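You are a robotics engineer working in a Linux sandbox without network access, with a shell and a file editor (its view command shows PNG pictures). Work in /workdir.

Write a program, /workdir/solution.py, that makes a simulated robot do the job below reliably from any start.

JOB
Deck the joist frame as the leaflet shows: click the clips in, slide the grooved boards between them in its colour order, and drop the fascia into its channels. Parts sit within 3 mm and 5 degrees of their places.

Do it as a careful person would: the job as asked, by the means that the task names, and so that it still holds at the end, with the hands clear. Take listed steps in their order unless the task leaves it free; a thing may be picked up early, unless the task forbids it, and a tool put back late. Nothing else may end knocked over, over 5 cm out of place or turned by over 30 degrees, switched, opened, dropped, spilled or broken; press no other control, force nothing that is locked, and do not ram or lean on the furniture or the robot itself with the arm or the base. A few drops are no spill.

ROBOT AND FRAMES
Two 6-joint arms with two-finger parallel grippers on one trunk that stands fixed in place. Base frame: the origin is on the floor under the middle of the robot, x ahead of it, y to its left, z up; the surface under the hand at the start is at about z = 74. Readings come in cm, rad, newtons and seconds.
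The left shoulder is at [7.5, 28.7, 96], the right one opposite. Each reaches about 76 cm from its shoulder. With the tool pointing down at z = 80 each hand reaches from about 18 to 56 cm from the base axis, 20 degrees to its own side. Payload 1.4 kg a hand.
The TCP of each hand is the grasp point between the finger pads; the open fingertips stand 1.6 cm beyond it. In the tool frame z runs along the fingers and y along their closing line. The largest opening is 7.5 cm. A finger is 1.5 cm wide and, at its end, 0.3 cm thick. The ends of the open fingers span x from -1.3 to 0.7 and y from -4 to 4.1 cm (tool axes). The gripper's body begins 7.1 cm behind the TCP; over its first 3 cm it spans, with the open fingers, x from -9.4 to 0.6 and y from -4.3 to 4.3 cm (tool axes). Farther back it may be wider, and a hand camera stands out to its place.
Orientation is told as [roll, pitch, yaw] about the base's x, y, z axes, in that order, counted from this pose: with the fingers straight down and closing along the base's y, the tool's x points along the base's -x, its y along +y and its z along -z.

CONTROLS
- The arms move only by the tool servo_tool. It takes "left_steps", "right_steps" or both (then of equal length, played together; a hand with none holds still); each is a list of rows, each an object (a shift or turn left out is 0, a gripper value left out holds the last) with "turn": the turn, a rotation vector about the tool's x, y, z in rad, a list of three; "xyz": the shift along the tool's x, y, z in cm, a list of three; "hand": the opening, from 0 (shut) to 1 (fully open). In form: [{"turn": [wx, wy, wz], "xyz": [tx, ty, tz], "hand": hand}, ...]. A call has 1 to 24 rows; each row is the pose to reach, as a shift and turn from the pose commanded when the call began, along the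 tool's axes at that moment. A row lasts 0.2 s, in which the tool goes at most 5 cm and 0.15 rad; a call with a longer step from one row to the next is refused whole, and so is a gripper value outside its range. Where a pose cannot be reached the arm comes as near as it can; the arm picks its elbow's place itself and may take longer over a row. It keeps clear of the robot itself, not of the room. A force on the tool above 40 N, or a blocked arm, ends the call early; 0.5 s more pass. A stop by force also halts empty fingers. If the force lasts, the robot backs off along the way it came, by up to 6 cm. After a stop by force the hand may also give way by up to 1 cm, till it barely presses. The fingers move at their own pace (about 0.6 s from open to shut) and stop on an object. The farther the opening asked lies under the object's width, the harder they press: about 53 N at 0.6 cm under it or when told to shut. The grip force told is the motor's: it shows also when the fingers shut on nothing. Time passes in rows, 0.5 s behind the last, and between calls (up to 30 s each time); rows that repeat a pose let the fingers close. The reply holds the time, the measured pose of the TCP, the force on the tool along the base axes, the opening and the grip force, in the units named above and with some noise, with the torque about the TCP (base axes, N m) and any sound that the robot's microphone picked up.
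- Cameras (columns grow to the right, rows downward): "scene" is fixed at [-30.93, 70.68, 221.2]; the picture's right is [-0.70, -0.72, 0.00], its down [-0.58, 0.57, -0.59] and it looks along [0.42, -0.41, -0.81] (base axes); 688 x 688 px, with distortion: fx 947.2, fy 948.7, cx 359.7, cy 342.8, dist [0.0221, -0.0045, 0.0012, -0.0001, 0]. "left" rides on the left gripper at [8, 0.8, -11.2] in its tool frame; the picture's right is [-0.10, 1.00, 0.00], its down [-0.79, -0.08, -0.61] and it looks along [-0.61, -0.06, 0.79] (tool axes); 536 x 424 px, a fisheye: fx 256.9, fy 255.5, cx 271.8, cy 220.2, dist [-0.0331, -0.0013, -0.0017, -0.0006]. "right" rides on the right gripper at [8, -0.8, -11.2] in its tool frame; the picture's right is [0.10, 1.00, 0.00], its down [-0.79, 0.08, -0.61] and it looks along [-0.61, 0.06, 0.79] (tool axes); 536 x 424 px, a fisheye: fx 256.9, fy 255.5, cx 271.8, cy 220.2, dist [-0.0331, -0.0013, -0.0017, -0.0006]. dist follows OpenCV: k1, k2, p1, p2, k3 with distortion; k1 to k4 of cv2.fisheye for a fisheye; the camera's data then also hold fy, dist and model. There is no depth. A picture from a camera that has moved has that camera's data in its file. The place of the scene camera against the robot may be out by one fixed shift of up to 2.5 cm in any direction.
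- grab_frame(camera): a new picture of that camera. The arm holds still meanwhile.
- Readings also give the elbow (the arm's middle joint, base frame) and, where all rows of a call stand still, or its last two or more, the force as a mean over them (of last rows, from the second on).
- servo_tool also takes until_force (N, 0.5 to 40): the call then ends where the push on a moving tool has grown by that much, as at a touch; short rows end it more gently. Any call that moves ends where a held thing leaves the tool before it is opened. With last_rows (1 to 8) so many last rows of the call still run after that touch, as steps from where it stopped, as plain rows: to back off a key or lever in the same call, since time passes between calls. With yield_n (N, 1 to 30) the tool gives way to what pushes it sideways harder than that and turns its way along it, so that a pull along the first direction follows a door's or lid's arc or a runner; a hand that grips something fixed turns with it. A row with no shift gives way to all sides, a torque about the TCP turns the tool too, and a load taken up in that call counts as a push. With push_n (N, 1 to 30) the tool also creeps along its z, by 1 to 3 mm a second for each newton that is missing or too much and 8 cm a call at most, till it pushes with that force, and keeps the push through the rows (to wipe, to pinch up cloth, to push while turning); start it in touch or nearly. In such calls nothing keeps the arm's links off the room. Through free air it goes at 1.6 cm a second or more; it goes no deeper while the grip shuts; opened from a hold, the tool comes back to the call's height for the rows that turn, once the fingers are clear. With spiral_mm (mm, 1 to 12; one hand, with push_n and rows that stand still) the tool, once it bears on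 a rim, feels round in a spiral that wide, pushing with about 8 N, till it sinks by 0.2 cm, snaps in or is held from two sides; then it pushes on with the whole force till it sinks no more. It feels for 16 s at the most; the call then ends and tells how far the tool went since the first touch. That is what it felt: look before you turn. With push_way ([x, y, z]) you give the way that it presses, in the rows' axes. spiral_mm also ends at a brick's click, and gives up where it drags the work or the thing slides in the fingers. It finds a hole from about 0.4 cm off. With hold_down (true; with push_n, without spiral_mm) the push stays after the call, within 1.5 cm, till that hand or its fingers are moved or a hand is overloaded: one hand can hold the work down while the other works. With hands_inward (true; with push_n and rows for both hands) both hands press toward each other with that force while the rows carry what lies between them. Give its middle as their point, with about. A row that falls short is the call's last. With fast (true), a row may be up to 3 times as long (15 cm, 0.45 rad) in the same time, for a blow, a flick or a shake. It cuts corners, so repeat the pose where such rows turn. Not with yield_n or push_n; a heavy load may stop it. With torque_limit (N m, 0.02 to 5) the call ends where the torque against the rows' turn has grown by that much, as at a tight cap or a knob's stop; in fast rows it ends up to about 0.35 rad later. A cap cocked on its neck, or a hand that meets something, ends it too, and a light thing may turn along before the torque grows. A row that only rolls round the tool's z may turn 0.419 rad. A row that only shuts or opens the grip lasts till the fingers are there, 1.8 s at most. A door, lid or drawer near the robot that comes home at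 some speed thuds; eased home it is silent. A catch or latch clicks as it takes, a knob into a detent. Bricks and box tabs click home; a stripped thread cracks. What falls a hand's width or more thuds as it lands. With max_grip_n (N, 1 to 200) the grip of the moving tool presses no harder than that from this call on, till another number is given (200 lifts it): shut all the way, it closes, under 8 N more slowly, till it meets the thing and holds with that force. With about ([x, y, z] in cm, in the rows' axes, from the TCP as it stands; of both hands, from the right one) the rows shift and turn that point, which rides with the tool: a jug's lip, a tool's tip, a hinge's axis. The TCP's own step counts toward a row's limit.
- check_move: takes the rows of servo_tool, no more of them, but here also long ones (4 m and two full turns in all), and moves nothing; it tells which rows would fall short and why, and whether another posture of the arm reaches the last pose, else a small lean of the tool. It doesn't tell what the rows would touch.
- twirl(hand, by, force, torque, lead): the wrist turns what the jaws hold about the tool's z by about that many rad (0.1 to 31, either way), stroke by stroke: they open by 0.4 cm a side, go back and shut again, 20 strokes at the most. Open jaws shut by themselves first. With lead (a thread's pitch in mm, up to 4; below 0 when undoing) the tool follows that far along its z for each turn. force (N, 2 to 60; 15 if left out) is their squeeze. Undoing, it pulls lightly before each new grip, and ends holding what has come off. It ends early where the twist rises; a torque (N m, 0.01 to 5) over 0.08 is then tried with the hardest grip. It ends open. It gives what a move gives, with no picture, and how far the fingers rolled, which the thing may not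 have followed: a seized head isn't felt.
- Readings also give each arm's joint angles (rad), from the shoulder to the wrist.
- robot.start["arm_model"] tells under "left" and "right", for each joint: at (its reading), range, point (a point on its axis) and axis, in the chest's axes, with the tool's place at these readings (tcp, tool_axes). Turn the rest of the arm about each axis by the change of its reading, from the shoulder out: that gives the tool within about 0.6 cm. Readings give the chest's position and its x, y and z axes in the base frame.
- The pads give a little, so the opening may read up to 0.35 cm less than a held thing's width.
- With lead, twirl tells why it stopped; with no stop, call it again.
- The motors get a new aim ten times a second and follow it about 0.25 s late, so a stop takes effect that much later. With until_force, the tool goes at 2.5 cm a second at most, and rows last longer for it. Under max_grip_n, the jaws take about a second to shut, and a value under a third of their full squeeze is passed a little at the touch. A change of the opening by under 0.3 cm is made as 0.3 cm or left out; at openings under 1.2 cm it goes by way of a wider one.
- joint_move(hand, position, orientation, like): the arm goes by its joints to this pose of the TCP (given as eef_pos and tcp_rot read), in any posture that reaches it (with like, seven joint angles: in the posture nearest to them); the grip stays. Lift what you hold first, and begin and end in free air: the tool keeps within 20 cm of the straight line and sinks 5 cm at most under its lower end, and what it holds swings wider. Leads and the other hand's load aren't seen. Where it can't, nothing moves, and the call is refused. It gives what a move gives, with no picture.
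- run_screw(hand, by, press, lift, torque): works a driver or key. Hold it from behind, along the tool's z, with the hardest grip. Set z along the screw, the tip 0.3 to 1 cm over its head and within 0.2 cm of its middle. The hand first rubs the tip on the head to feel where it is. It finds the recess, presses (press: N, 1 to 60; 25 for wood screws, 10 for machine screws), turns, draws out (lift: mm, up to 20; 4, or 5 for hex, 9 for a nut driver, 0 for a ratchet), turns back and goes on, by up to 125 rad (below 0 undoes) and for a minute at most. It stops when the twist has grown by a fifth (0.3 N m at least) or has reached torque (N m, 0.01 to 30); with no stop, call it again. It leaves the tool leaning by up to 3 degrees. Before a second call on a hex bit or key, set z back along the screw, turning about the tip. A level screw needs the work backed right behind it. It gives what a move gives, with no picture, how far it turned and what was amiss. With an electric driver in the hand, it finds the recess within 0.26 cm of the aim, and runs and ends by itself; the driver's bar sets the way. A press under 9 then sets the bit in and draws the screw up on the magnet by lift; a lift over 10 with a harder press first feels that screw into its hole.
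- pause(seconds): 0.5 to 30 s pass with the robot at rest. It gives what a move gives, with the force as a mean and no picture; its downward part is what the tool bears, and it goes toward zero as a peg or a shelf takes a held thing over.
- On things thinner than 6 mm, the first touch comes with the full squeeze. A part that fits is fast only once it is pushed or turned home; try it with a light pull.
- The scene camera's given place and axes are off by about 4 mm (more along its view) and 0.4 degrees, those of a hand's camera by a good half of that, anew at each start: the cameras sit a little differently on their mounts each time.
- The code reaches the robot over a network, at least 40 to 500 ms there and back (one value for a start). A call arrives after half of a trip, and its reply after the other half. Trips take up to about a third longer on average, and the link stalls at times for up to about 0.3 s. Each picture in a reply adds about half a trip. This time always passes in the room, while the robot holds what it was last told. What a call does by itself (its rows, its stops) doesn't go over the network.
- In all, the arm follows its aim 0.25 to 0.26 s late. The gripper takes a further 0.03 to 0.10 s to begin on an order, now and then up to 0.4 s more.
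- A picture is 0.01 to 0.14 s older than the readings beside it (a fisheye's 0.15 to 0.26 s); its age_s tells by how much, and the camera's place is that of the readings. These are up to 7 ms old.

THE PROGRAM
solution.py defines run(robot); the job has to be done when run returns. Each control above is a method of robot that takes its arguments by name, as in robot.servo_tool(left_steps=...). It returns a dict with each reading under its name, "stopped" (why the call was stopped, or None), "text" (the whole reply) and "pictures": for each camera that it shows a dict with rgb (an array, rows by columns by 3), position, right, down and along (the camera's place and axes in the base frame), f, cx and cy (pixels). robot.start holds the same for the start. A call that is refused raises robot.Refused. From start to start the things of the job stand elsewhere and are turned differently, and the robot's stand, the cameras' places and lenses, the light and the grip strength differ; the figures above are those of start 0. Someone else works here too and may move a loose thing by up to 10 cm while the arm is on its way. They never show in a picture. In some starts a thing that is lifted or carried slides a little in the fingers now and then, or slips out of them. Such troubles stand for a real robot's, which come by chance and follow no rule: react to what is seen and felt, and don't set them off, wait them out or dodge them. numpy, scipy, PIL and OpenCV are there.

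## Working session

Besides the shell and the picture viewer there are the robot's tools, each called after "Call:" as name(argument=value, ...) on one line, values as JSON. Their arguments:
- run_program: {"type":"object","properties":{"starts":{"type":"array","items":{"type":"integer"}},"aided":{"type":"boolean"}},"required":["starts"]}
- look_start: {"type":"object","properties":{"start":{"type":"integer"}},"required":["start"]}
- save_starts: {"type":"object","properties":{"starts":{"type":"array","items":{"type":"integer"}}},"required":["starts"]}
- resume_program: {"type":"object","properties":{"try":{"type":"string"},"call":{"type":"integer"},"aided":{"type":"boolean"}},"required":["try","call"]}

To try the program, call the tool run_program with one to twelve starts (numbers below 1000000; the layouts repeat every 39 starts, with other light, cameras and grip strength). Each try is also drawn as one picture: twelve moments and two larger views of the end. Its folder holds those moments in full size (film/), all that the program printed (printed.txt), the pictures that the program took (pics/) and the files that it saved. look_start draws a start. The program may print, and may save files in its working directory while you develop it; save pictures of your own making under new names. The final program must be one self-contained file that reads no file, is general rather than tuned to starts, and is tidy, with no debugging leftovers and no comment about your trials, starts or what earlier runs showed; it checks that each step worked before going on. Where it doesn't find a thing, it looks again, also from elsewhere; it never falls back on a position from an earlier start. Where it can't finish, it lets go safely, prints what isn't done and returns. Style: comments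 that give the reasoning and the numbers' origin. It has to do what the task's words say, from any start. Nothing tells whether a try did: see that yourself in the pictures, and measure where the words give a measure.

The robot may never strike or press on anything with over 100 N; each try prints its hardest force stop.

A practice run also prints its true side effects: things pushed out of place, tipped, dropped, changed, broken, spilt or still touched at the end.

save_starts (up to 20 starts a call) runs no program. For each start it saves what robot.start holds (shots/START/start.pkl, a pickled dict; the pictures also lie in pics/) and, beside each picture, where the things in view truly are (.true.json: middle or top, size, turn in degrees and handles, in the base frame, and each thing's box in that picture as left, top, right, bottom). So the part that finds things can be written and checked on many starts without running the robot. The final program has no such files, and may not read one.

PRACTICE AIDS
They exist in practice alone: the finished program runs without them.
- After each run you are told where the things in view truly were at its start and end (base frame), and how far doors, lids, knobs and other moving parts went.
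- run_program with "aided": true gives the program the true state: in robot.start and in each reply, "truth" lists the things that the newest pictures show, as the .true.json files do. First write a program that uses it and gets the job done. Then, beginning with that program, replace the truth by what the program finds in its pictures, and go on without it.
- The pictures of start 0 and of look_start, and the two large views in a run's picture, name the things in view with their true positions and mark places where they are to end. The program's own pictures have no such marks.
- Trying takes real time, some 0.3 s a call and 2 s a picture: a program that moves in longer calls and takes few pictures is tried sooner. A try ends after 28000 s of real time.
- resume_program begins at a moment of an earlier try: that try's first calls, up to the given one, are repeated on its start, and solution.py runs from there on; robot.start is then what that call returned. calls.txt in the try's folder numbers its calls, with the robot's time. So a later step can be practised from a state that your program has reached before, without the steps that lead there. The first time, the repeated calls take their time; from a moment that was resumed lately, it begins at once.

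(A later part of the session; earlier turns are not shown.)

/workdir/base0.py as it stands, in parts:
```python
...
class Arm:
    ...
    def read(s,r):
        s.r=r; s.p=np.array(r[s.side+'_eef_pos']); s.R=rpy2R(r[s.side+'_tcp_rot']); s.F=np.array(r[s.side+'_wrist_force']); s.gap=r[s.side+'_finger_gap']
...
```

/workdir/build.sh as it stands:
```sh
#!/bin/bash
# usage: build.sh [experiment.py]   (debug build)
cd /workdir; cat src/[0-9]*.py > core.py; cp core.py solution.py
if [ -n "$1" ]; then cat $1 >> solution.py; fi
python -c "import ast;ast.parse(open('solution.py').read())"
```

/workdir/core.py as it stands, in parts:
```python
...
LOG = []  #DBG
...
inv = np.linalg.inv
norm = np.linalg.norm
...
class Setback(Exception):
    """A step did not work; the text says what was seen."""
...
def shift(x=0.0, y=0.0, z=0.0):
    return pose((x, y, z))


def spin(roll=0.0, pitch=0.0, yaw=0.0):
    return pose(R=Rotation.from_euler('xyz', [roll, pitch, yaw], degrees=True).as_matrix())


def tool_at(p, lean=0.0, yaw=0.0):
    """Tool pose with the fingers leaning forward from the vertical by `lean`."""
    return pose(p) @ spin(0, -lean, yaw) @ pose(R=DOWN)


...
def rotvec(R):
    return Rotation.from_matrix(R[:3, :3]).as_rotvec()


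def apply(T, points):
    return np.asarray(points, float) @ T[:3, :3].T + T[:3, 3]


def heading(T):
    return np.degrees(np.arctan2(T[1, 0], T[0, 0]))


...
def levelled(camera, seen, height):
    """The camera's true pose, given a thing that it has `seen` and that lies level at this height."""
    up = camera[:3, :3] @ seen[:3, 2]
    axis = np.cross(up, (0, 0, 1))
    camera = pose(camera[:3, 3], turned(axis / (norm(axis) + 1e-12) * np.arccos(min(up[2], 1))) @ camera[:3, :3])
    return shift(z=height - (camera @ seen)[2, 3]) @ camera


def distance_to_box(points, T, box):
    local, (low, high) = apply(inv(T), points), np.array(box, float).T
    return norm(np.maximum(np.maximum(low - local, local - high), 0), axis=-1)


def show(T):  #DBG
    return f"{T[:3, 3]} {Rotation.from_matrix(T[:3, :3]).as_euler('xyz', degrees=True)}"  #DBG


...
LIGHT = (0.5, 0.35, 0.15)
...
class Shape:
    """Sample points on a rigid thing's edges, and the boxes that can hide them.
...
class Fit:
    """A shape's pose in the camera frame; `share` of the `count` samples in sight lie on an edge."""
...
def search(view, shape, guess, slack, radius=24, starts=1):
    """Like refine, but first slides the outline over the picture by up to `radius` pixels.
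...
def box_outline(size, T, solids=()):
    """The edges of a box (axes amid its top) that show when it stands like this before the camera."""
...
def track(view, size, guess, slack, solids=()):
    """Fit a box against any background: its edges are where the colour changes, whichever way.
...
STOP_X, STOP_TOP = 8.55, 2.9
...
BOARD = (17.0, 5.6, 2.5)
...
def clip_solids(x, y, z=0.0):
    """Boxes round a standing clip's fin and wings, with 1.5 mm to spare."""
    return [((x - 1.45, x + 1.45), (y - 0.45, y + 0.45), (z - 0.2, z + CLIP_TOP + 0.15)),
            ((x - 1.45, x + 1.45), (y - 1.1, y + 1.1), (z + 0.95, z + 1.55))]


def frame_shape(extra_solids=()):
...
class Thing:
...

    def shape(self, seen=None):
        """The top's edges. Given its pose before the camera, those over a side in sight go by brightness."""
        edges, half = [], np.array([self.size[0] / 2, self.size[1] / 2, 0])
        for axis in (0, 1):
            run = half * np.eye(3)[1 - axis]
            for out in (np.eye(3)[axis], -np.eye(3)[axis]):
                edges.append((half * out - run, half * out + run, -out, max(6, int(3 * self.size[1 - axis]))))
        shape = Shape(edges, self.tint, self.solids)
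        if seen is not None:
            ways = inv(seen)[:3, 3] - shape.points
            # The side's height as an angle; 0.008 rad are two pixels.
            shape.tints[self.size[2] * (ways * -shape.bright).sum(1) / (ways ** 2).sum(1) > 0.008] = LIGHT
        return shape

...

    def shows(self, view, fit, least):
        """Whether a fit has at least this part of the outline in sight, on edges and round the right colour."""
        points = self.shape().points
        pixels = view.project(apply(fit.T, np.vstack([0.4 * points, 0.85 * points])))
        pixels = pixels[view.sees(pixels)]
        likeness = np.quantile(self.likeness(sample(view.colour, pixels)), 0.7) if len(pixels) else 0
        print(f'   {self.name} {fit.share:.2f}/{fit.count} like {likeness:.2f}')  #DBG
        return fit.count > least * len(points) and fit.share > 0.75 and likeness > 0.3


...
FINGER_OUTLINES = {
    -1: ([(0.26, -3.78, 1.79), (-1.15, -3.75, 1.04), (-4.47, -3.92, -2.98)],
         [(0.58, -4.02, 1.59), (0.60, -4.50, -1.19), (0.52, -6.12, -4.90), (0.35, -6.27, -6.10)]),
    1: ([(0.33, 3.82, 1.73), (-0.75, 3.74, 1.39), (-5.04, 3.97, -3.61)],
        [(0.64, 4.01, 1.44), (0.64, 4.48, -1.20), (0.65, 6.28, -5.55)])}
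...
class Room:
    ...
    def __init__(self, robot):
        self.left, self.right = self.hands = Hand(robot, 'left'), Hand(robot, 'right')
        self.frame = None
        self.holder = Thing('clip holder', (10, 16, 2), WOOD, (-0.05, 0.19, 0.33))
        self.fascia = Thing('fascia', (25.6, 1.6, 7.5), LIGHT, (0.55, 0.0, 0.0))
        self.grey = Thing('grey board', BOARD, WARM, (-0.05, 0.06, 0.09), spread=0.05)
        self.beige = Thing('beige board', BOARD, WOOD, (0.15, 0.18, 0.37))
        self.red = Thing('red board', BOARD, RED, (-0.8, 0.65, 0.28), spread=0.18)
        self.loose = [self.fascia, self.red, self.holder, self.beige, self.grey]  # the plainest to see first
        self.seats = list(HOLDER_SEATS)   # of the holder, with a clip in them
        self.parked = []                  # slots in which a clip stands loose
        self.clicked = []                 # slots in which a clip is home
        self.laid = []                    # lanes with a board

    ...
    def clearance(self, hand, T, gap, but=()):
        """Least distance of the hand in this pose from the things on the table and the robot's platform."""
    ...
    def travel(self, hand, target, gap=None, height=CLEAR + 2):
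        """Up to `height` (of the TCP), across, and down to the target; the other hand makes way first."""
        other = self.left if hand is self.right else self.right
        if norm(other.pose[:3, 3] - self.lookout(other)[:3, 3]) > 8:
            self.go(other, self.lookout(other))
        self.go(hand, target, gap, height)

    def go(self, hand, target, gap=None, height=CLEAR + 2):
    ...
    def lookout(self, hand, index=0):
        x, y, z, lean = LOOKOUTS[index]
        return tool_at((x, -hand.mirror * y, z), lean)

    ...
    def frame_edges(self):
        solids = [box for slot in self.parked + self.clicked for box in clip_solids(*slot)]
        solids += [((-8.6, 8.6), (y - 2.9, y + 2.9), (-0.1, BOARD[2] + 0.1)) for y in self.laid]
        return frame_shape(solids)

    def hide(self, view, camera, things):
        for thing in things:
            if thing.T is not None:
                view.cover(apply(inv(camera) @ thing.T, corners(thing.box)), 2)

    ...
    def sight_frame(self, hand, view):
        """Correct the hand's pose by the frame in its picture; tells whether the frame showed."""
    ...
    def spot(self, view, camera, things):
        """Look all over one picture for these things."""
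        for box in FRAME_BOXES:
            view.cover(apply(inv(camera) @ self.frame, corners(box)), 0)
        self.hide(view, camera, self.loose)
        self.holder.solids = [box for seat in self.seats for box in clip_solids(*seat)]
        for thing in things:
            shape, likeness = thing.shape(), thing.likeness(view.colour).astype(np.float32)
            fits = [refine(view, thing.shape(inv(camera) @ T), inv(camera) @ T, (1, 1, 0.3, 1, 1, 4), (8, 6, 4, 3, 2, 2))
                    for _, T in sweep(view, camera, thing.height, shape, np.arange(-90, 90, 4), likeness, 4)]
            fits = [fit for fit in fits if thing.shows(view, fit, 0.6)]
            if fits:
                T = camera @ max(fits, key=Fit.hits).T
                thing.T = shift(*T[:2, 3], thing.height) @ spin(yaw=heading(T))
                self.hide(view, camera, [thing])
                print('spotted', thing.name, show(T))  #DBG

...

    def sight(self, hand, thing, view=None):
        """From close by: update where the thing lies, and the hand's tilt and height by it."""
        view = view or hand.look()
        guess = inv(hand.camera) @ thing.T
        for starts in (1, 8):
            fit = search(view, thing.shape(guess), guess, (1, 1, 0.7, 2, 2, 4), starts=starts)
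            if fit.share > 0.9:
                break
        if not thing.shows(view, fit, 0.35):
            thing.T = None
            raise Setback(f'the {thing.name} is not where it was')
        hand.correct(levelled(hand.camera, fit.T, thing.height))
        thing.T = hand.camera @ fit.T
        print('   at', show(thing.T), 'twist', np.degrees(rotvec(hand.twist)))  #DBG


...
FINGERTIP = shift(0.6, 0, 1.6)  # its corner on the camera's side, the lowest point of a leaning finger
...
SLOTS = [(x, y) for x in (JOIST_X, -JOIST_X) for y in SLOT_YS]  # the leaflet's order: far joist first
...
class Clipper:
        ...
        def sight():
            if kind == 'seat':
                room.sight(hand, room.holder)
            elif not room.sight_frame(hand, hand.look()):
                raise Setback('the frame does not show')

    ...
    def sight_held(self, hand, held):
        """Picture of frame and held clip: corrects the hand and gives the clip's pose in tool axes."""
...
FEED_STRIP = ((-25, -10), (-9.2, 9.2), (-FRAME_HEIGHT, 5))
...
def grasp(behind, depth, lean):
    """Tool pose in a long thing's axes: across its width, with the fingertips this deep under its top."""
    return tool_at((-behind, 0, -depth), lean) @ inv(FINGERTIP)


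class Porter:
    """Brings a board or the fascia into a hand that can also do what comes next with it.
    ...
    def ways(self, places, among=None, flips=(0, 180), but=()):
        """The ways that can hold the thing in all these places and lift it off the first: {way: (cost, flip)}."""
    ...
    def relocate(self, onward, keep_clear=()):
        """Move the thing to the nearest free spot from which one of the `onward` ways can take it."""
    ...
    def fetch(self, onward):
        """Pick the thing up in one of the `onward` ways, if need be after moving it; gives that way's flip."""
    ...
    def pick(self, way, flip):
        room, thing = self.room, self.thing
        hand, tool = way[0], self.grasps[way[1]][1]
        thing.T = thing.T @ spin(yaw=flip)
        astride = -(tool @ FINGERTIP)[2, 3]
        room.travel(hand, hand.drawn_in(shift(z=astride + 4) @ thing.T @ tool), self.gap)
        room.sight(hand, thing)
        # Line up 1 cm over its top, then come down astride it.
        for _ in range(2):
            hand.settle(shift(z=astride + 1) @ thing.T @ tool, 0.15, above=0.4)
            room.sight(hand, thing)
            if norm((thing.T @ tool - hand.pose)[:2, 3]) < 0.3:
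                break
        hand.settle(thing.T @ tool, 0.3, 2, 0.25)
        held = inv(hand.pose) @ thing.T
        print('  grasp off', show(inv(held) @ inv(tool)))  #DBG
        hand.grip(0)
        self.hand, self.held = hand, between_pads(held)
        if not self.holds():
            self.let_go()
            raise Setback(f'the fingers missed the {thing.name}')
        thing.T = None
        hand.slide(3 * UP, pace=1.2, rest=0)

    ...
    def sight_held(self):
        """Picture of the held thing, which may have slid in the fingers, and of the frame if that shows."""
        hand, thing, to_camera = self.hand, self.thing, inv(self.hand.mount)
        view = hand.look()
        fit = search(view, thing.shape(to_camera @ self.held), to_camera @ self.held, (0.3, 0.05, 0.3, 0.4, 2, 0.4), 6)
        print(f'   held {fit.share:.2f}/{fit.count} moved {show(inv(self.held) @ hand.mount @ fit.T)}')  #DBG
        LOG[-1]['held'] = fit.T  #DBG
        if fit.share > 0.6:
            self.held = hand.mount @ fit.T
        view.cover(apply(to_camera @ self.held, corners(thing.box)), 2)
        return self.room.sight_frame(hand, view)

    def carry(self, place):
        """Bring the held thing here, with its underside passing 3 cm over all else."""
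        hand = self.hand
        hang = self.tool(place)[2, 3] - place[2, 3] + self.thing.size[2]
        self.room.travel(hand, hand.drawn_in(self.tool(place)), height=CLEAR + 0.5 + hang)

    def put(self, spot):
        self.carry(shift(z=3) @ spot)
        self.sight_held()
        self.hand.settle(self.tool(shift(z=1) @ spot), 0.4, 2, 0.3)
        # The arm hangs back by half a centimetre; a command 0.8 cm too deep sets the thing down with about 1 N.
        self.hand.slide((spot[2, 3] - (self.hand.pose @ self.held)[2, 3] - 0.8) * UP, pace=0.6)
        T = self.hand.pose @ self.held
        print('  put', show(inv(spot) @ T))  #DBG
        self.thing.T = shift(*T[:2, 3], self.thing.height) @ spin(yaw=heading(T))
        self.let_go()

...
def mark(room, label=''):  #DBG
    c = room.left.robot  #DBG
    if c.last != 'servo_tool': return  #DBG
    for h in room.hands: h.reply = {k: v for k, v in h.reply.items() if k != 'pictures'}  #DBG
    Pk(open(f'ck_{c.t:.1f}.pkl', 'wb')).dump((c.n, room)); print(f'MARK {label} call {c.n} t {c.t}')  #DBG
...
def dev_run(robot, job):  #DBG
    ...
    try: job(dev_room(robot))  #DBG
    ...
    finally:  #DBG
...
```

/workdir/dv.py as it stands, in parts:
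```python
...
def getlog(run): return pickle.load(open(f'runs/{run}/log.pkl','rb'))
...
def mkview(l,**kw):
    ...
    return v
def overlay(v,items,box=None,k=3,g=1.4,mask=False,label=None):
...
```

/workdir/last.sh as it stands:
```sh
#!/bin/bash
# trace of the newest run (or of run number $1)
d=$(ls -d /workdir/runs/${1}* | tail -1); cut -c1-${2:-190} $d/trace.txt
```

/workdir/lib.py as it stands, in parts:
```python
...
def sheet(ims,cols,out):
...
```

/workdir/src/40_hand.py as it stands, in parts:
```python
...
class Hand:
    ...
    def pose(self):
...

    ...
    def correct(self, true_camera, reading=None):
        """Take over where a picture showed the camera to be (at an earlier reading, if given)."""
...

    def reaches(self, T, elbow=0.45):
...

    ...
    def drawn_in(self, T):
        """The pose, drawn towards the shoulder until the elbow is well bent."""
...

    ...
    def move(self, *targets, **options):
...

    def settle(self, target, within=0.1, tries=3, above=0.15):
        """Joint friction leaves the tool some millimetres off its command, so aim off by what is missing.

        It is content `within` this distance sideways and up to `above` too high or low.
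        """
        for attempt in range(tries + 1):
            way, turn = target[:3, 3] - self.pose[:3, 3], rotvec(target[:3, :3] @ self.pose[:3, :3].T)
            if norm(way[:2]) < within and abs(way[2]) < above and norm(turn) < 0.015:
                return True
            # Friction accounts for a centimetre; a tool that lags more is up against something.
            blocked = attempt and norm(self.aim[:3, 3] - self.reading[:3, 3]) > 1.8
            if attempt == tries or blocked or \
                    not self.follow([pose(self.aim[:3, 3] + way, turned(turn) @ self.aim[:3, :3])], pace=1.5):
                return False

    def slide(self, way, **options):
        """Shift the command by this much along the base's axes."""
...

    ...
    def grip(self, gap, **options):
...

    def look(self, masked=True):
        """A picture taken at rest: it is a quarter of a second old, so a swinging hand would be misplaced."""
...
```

View /workdir/v/b.png

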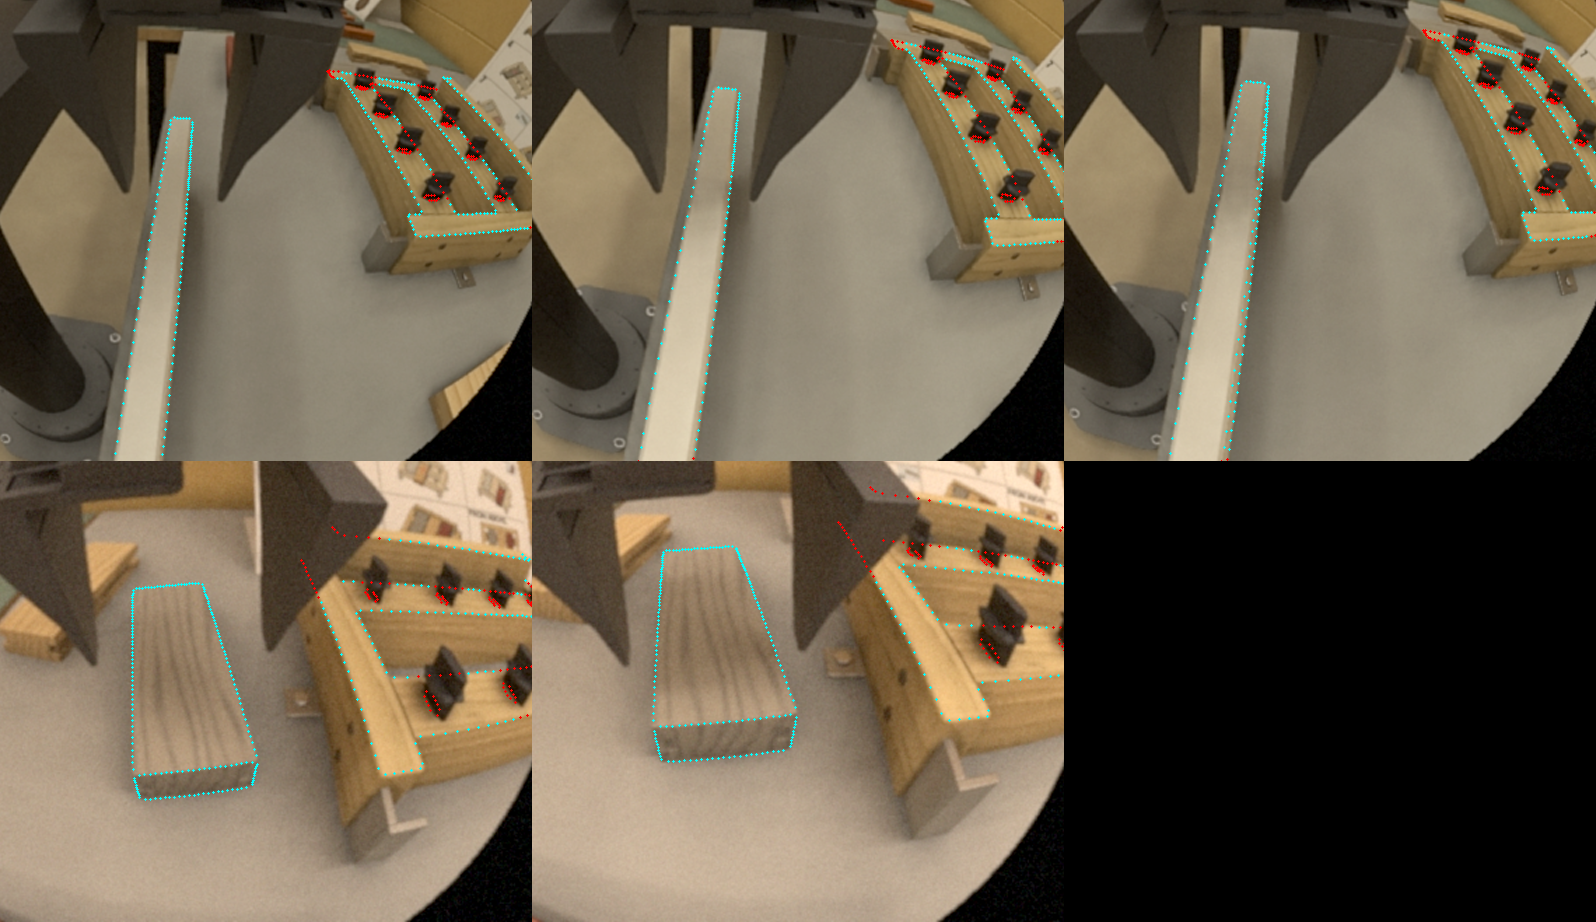

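```bash
cd /workdir && python - <<'E'
p='src/50_room.py'; s=open(p).read()
s=s.replace("self.laid = []                    # lanes with a board","self.laid = {}                    # lanes with a board, and how far it is from home")
s=s.replace('''        solids += [((-8.6, 8.6), (y - 2.9, y + 2.9), (-0.1, BOARD[2] + 0.1)) for y in self.laid]
        return frame_shape(solids)
''','''        solids += [((-8.7 - short, 8.8 - short), (y - 2.95, y + 2.95), (-0.1, BOARD[2] + 0.1)) for y, short in self.laid.items()]
        return frame_shape(solids)
''')
s=s[:s.index("    def sight(self, hand, thing, view=None):")]+'''    def sight(self, hand, thing):
        """From close by: update where the thing lies, and the hand's tilt and height by it."""
        view = hand.look()
        if thing is self.fascia:
            # Seen end on, it is too narrow to tell tilt and height. The frame does, where it shows.
            self.sight_frame(hand, view)
            fit = track(view, thing.size, inv(hand.camera) @ thing.T, (3, 1, 0.03, 0.1, 0.1, 3))
        else:
            guess = inv(hand.camera) @ thing.T
            for starts in (1, 8):
                fit = search(view, thing.shape(guess), guess, (1, 1, 0.7, 2, 2, 4), starts=starts)
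                if fit.share > 0.9:
                    break
        if not thing.shows(view, fit, 0.35, 0.6 if thing is self.fascia else 0.75):
            thing.T = None
            raise Setback(f'the {thing.name} is not where it was')
        if thing is not self.fascia:
            hand.correct(levelled(hand.camera, fit.T, thing.height))
        thing.rest_at(hand.camera @ fit.T)
        print('   at', show(thing.T), 'twist', np.degrees(rotvec(hand.twist)))  #DBG


'''
s=s.replace('''                T = camera @ max(fits, key=Fit.hits).T
                thing.T = shift(*T[:2, 3], thing.height) @ spin(yaw=heading(T))
                self.hide(view, camera, [thing])
                print('spotted', thing.name, show(T))  #DBG''','''                thing.rest_at(camera @ max(fits, key=Fit.hits).T)
                self.hide(view, camera, [thing])
                print('spotted', thing.name, show(thing.T))  #DBG''')
open(p,'w').write(s)

p='src/30_parts.py'; s=open(p).read()
s=s.replace('''    def shape(self, seen=None):''','''    def rest_at(self, T):
        self.T = shift(*T[:2, 3], self.height) @ spin(yaw=heading(T))

    def shape(self, seen=None):''')
s=s.replace("def shows(self, view, fit, least):","def shows(self, view, fit, least, share=0.75):").replace("fit.share > 0.75 and likeness","fit.share > share and likeness")
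open(p,'w').write(s)

p='src/70_porter.py'; s=open(p).read()
s=s.replace('''        room.travel(hand, hand.drawn_in(shift(z=astride + 4) @ thing.T @ tool), self.gap)
''','''        if thing is room.fascia:
            # The wrist's error changes with its quarter turn, so it is measured anew beside the frame.
            room.travel(hand, hand.drawn_in(pose(apply(room.frame, (-15, 0, 14)), (thing.T @ tool)[:3, :3])), self.gap)
            room.sight_frame(hand, hand.look())
        room.travel(hand, hand.drawn_in(shift(z=astride + 4) @ thing.T @ tool), self.gap)
''')
s=s.replace('''        fit = search(view, thing.shape(to_camera @ self.held), to_camera @ self.held, (0.3, 0.05, 0.3, 0.4, 2, 0.4), 6)
''','''        fit = track(view, thing.size, to_camera @ self.held, (0.5, 0.04, 0.4, 0.3, 3, 0.3))
''')
s=s.replace('''        self.carry(shift(z=3) @ spot)
        self.sight_held()
''','''        self.carry(shift(z=3) @ spot)
''')
s=s.replace('''        T = self.hand.pose @ self.held
        print('  put', show(inv(spot) @ T))  #DBG
        self.thing.T = shift(*T[:2, 3], self.thing.height) @ spin(yaw=heading(T))
''','''        print('  put', show(inv(spot) @ self.hand.pose @ self.held))  #DBG
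        self.thing.rest_at(self.hand.pose @ self.held)
''')
open(p,'w').write(s)
E
cat > src/75_boards.py <<'E'
# ---------------------------------------------------------------------------
# Boards
# ---------------------------------------------------------------------------

LANES = (6.4, 0.0, -6.4)
# Where a board's nose is (frame x): before the near joist, before the far one, and well between the far clips.
NOSE_NEAR, NOSE_FAR, NOSE_FED = -7.3, 2.0, 5.2
# Held 7 cm behind its middle, it gets that far while the fingers are still short of the other boards.
BOARD_GRASPS = [(abs(lean - 22) / 10, grasp(7, 2.0, lean)) for lean in range(0, 50, 5)]
# Nearer its middle a board is easier to get at, but it must then be put down and taken anew.
SPARE_GRASPS = [(2, grasp(behind, 2.0, lean)) for behind in (3.5, 0) for lean in (0, 15, 30, 45)]
FASCIA_GRASPS = [(abs(lean - 15) / 10 + behind / 3, grasp(behind, 2.5, lean)) for behind in (0, 3) for lean in range(0, 50, 5)]
PUSH_GAP = 3.4  # both fingers bear on the board's end, between its grooves


def pushing(lean):
    """Tool pose, from the top edge of a board's tail, at which the fingers touch it with their tips 1.7 cm deep."""
    tool = tool_at((0, 0, -1.7), lean) @ inv(FINGERTIP)
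    knuckle, root = apply(tool, FINGER_OUTLINES[1][0][1:] * np.array([1, 0, 1]))
    return shift(-max(knuckle[0], np.interp(0, (knuckle[2], root[2]), (knuckle[0], root[0])))) @ tool


class Decker:
    """Feeds a board into its lane and pushes it against the back stop."""

    def __init__(self, room, board, lane):
        self.room, self.board, self.lane = room, board, lane
        self.porter = Porter(room, board, BOARD_GRASPS + SPARE_GRASPS)

    def place(self, nose, above=0.0):
        return self.room.frame @ shift(nose - BOARD[0] / 2, self.lane, BOARD[2] + above)

    def feeding_ways(self):
        among = [(hand, k) for hand in self.room.hands for k in range(len(BOARD_GRASPS))]
        return self.porter.ways([self.place(NOSE_NEAR), self.place(NOSE_FED)], among, (0,), ['frame'])

    def nose(self):
        """The held board's nose (amid its lower edge): along the lane, off its middle and over the joists."""
        T = inv(self.room.frame) @ self.porter.hand.pose @ self.porter.held
        print('  board', show(T), 'nose', apply(T, (BOARD[0] / 2, 0, -BOARD[2])) - (0, self.lane, 0))  #DBG
        return apply(T, (BOARD[0] / 2, 0, -BOARD[2])) - (0, self.lane, 0)

    def line_up(self, nose, above):
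        porter = self.porter
        for _ in range(3):
            porter.hand.settle(porter.tool(self.place(nose, above)), 0.1, 2, 0.1, 0.008)
            porter.sight_held()
            if np.all(np.abs(self.nose() - (nose, 0, above)) < (0.3, 0.12, 0.15)):
                break

    def along(self, x=0.0, y=0.0, z=0.0, **options):
        self.porter.hand.slide(self.room.frame[:3, :3] @ (x, y, z), **{'pace': 0.8, **options})

    def feed(self):
        porter = self.porter
        porter.fetch(self.feeding_ways())
        hand = porter.hand
        porter.sight_held()
        # From over the frame the camera sees enough of it to correct the hand; further back it does not.
        porter.carry(self.place(NOSE_FED, 5))
        porter.sight_held()
        porter.carry(self.place(NOSE_NEAR - 1, 3))
        self.line_up(NOSE_NEAR, 0.5)
        mark(self.room, 'near')  #DBG
        # The joist stands 6 mm proud of the clips: up to their wings, down onto that ledge, and in.
        self.along(x=1.2)
        self.nose()  #DBG
        self.along(z=-1.0)
        self.nose()  #DBG
        self.along(x=2.0)
        if self.nose()[0] < -5:
            raise Setback('the board does not enter the near clips')
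        self.line_up(NOSE_FAR, 0.1)
        self.along(x=NOSE_FED - NOSE_FAR)
        if self.nose()[0] < 4.3:
            raise Setback('the board does not enter the far clips')
        self.room.laid[self.lane] = STOP_X - self.nose()[0]
        hand.grip(BOARD[1] + 0.6)
        self.along(x=-2.0, z=4.0, pace=1.5)
        return hand

    def sight_laid(self, hand):
        """Measure how far the board in the lane is from home."""
        room, view = self.room, hand.look()
        room.sight_frame(hand, view)
        guess = self.place(STOP_X - room.laid[self.lane])
        solids = [np.array(box) - (inv(room.frame) @ guess)[:3, 3:] for slot in room.clicked for box in clip_solids(*slot)]
        fit = track(view, BOARD, inv(hand.camera) @ guess, (0.7, 0.06, 0.06, 0.2, 0.2, 0.3), solids)
        T = inv(room.frame) @ hand.camera @ fit.T
        print(f'  laid {fit.share:.2f}/{fit.count}', show(T))  #DBG
        LOG[-1]['held'] = fit.T  #DBG
        room.laid[self.lane] = STOP_X - BOARD[0] / 2 - T[0, 3]

    def push_home(self, hand):
        room = self.room

        def tool(lean, short, above=0.0):
            return self.place(STOP_X - BOARD[0] - short, above) @ shift(BOARD[0] / 2) @ pushing(lean)

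        # At a lean of 40 degrees the fingers' front edges stand upright; the more lean, the less they press down.
        for lean in range(35, -1, -5):
            poses = [tool(lean, room.laid[self.lane] + 1.2, 4), tool(lean, room.laid[self.lane] + 1.2), tool(lean, -1.5)]
            if all(hand.reaches(T) and room.clearance(hand, T, PUSH_GAP, ['frame']) > 0.8 for T in poses):
                break
        room.travel(hand, poses[0], PUSH_GAP)
        self.sight_laid(hand)
        hand.settle(tool(lean, room.laid[self.lane] + 1.0), 0.3, 2, 0.3)
        # A command 1.5 cm beyond the stop presses with 5 N or more.
        hand.slide((tool(lean, -1.5) - hand.pose)[:3, 3], pace=0.8)
        print('  pushed', lean, show(inv(tool(lean, 0)) @ hand.pose), (hand.pose - tool(lean, 0))[:3, 3])  #DBG
        room.laid[self.lane] = 0.0
        hand.move(tool(lean, 1.0), tool(lean, 2.5, 9), pace=3, rest=2)
        self.sight_laid(hand)


E
python - <<'E'
p='/workdir/src/40_hand.py'; s=open(p).read()
s=s.replace("def settle(self, target, within=0.1, tries=3, above=0.15):","def settle(self, target, within=0.1, tries=3, above=0.15, askew=0.015):")
s=s.replace("norm(turn) < 0.015:","norm(turn) < askew:").replace("It is content `within` this distance sideways and up to `above` too high or low.","It is content `within` this distance sideways, up to `above` too high or low, and `askew` (rad).")
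open(p,'w').write(s)
E
cat > x6.py <<'E'
def job(room):
    room.laid=dict(room.laid or {})
    F=Porter(room,room.fascia,FASCIA_GRASPS)
    goal=F.ways([room.frame@shift(-9.4,0,2.5)@spin(yaw=90),room.frame@shift(-9.4,0,8)@spin(yaw=90)],but=['frame'])
    if distance_to_box(apply(room.fascia.T,room.fascia.shape().points),room.frame,FEED_STRIP).min()<2: F.relocate(goal,[FEED_STRIP])
    mark(room,'fascia aside')
    for b,l in zip((room.grey,room.beige,room.red),LANES):
        if l in room.laid: continue
        d=Decker(room,b,l); h=d.feed(); d.push_home(h); room.go(h,room.lookout(h)); mark(room,b.name)
def run(robot): dev_run(robot,job)
E
./build.sh x6.py; python -c "
from core import *
for l in (0,20,35,45): print(show(pushing(l)))"
```

```text
[-2.03  0.   -0.1 ] [180.   0. 180.]
[-1.57  0.    0.01] [180.  20. 180.]
[-1.49  0.   -0.05] [180.  35. 180.]
[-1.51  0.   -0.14] [180.  45. 180.]
```

Call:
resume_program(try="011_start4", call=232, aided=true)

```text
start 4: the program ran to its end; ended at 397 s after 33 calls; force stops 0; side effects: deck grey is still touched; picture: runs/014_start4/film.png
truly, at the start (base frame, cm): grey grooved board middle [55.1, 32.5, 75.2], turned -78.0 degrees; beige grooved board middle [64.8, 42.7, 75.2], turned -98.0 degrees; red grooved board middle [35.0, 32.4, 75.2], turned -1.0 degrees; white fascia board middle [27.4, -7.6, 77.7], turned -90.0 degrees; black deck clip middle [49.3, -16.4, 76.6], turned -79.0 degrees; black deck clip middle [50.1, -20.2, 76.6], turned -79.0 degrees; black deck clip middle [50.8, -23.9, 76.6], turned -79.0 degrees; black deck clip middle [51.6, -27.6, 76.6], turned -79.0 degrees; black deck clip middle [54.2, -15.5, 76.6], turned -79.0 degrees; black deck clip middle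 [55.0, -19.2, 76.6], turned -79.0 degrees; black deck clip middle [55.7, -22.9, 76.6], turned -79.0 degrees; black deck clip middle [56.5, -26.6, 76.6], turned -79.0 degrees; folded blue t-shirt middle [44.7, -55.2, 77.1], turned -89.0 degrees; folded blue t-shirt middle [45.0, -54.8, 75.0], turned -91.0 degrees
truly, at the end (base frame, cm): grey grooved board middle [38.5, 16.2, 80.3], turned -91.0 degrees; beige grooved board middle [64.8, 42.7, 75.2], turned -98.0 degrees; red grooved board middle [35.0, 32.4, 75.2], turned -1.0 degrees; white fascia board middle [29.4, -17.1, 77.7], turned -90.0 degrees; black deck clip middle [58.2, 19.6, 79.6], turned -90.0 degrees; black deck clip middle [58.2, 13.2, 79.6], turned -90.0 degrees; black deck clip middle [58.2, 6.8, 79.6], turned -91.0 degrees; black deck clip middle [58.2, 0.4, 79.6], turned -90.0 degrees; black deck clip middle [48.2, 19.6, 79.6], turned -90.0 degrees; black deck clip middle [48.2, 13.2, 79.6], turned -91.0 degrees; black deck clip middle [48.2, 6.8, 79.6], turned -90.0 degrees; black deck clip middle [48.2, 0.4, 79.6], turned -89.0 degrees; clip holder middle [52.0, -21.7, 75.0], turned -79.0 degrees; folded blue t-shirt middle [44.7, -55.2, 77.1], turned -89.0 degrees; folded blue t-shirt middle [45.0, -54.8, 75.0], turned -91.0 degrees
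Traceback (most recent call last):
  File "solution.py", line 1429, in dev_run
    try: job(dev_room(robot))  #DBG
         ~~~^^^^^^^^^^^^^^^^^
  File "solution.py", line 1442, in job
    d=Decker(room,b,l); h=d.feed(); d.push_home(h); room.go(h,room.lookout(h)); mark(room,b.name)
                          ~~~~~~^^
  File "solution.py", line 1353, in feed
    raise Setback('the board does not enter the near clips')
<run_path>.Setback: the board does not enter the near clips

 8 pics 62s
```

```bash
cd /workdir && ./last.sh | grep -v "^   pic"
```

```text
RELOCATE fascia right 3 [-24.  -27.    2.5] [ 0.  0. 90.]
   r t=349.8 n=20 at [36.65  7.46 93.15] lag [ 0.28 -0.11  0.15] F [-0.2 -1.   0.2] gap 3.56  
   frame 1.00/166 offset [-0.12  0.38 -0.13] twist [ 0.55 -1.64 -0.48]
   r t=352.4 n=9 at [27.6  -7.01 86.84] lag [-0.01  0.19 -0.36] F [ 0.4  0.4 -0.5] gap 3.56  
   frame 0.99/179 offset [-0.22  0.34  0.16] twist [ 0.65 -2.01 -0.09]
   fascia 0.80/113 like 0.90
   at [27.41 -7.74 81.5 ] [ 0.   0.  90.3] twist [ 0.65 -2.01 -0.09]
   r t=354.2 n=5 at [27.58 -7.49 84.55] lag [ 0.16  0.28 -0.01] F [-0.3  0.4  0. ] gap 3.56  
   r t=355.2 n=2 at [27.4  -7.63 84.2 ] lag [ 0.16  0.22 -0.01] F [0.1 0.  1. ] gap 3.56  
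   frame 0.95/169 offset [-0.19  0.28  0.23] twist [ 0.57 -2.03 -0.32]
   fascia 0.82/117 like 0.84
   at [27.34 -7.61 81.5 ] [ 0.    0.   90.08] twist [ 0.57 -2.03 -0.32]
   r t=357.0 n=5 at [27.45 -7.54 80.76] lag [0.27 0.13 0.05] F [-0.4  0.3  1. ] gap 3.56  
  grasp off [-0.09 -0.11  0.05] [-0.09  0.05  0.01]
   r t=358.4 n=3 at [27.37 -7.55 80.64] lag [ 0.19  0.12 -0.07] F [ 0.3 -0.9 -0.2] gap 1.57  
   r t=359.8 n=4 at [27.11 -7.88 83.04] lag [-0.07 -0.21 -0.67] F [-0.5 -0.1 -2.6] gap 1.57  
   r t=362.8 n=12 at [ 29.09 -17.19  83.57] lag [-0.18 -0.16 -0.19] F [-0.6  0.6  0. ] gap 1.56  
   r t=364.0 n=3 at [ 29.26 -16.87  81.7 ] lag [-0.19 -0.   -0.25] F [ 0.6  0.1 -0.9] gap 1.56  
   r t=365.8 n=6 at [ 29.23 -16.89  80.47] lag [-0.22 -0.02  0.26] F [-1.6 -0.8  5.4] gap 1.56  
  put [ 0.14  0.04 -0.29] [ 0.02 -0.05  0.19]
   r t=367.6 n=3 at [ 29.23 -16.92  80.49] lag [-0.22 -0.05  0.28] F [ 0.  -0.5 -0.3] gap 3.56  
   r t=369.6 n=7 at [ 29.41 -16.81  84.72] lag [-0.04  0.06 -0.49] F [ 0.1 -0.6 -0.9] gap 3.56  
MARK fascia aside call 247 t 369.6
FETCH grey board left 3 (0.7, 0) (0.7, 0)
   r t=374.5 n=21 at [ 30.94 -26.78 101.68] lag [-0.06  0.22 -0.32] F [-0.5  0.1 -0.9] gap 3.56  
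   l t=377.7 n=13 at [48.44 31.01 82.12] lag [ 0.19  0.12 -0.08] F [0.6 0.3 0.8] gap 7.09  
   grey board 0.86/134 like 0.84
   at [55.   32.24 76.5 ] [ 0.    0.   11.83] twist [-1.3  -1.99 -0.78]
   l t=379.5 n=5 at [48.4  30.83 79.4 ] lag [0.28 0.11 0.12] F [-0.1 -0.1  0.7] gap 7.09  
   grey board 0.83/134 like 0.58
   at [55.03 32.07 76.5 ] [ 0.    0.   12.03] twist [-1.57 -2.02 -0.77]
   l t=381.3 n=5 at [48.23 30.75 76.2 ] lag [0.16 0.21 0.13] F [ 0.6 -0.2  0.8] gap 7.09  
  grasp off [-0.09  0.12 -0.  ] [-0.19  0.07 -0.04]
   l t=382.7 n=3 at [48.26 30.75 76.15] lag [0.19 0.21 0.08] F [-0.2 -0.4  0.7] gap 5.56  
   l t=384.1 n=4 at [47.4  30.74 78.01] lag [-0.67  0.2  -1.06] F [ 0.6  0.1 -1.8] gap 5.56  
   held 0.86/96 moved [ 0.2  -0.09  0.11] [ 0.01 -1.53 -0.31]
   frame 0.90/89 offset [-0.17  0.08  0.26] twist [-1.5  -1.34 -0.94]
   l t=387.3 n=12 at [42.53 16.64 86.01] lag [-0.27  0.28 -0.27] F [ 1.  -0.2  0. ] gap 5.56  
   held 0.89/99 moved [ 0.01 -0.02 -0.03] [-0.02  0.04 -0.17]
   frame 0.99/92 offset [ 0.05 -0.15  0.17] twist [-1.47 -1.39 -0.68]
   l t=390.0 n=9 at [29.03 16.58 84.02] lag [-0.27  0.23 -0.29] F [-0.2 -0.6 -0.2] gap 5.56  
   l t=391.4 n=4 at [30.05 16.4  81.76] lag [-0.51  0.28 -0.34] F [-1.   0.  -0.7] gap 5.56  
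   l t=392.4 n=2 at [30.19 16.37 81.73] lag [-0.62  0.31 -0.41] F [-0.7  0.9 -0.5] gap 5.56  
   held 0.92/96 moved [-0.04  0.02  0.05] [-0.1   0.05  0.01]
   frame 0.93/15 offset [ 0.05 -0.15  0.17] twist [-1.47 -1.39 -0.68]
  board [-15.95   6.46   2.97] [-0.04  0.03  0.21] nose [-7.45  0.09  0.47]
   l t=394.1 n=4 at [31.52 16.34 81.79] lag [-0.49  0.28 -0.35] F [-0.9  0.2 -0.8] gap 5.56  
  board [-14.62   6.43   3.08] [-0.04 -0.37  0.22] nose [-6.1   0.06  0.64]
   l t=395.2 n=3 at [31.8  16.2  81.17] lag [-0.21  0.14  0.03] F [-1.1  0.9  1.3] gap 5.56  
  board [-14.34   6.29   2.51] [-0.26 -0.77  0.18] nose [-5.81 -0.1   0.13]
   l t=396.8 n=5 at [31.95 16.47 81.13] lag [-2.06  0.4  -0.01] F [-6.9  0.4  2.4] gap 5.56  
  board [-14.18   6.41   2.08] [ 0.49  2.35 -0.99] nose [-5.79 -0.11 -0.76]
Traceback (most recent call last):
  File "solution.py", line 1429, in dev_run
    try: job(dev_room(robot))  #DBG
         ~~~^^^^^^^^^^^^^^^^^
  File "solution.py", line 1442, in job
    d=Decker(room,b,l); h=d.feed(); d.push_home(h); room.go(h,room.lookout(h)); mark(room,b.name)
                          ~~~~~~^^
  File "solution.py", line 1353, in feed
    raise Setback('the board does not enter the near clips')
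<run_path>.Setback: the board does not enter the near clips
```

```bash
cd /workdir && cat > t4.py <<'E'
from dv import *
L=getlog('014_start4'); ims=[]
F=shift(53.25,9.91,79)
solids=[b for s in SLOTS for b in clip_solids(*s)]
for i in (6,7):
    l=L[i]; v=mkview(l); cam=l['pose']@l['mount']
    E=[]
    for x,y in SLOTS: E+=[((x-1.3,y,0),(x-1.3,y,2.45),(0,1,0),8),((x-1.3,y,2.45),(x+1.3,y,2.45),(0,1,0),4)]
    ims.append(overlay(v,[(box_outline(BOARD,l['held']),l['held']),(frame_shape(solids),inv(cam)@F),(Shape(E,LIGHT),inv(cam)@F)],(60,150,400,330),4.5,g=1.2))
sheet(ims,1,'v/a.png')
E
python t4.py
```

```text
(no output)
```

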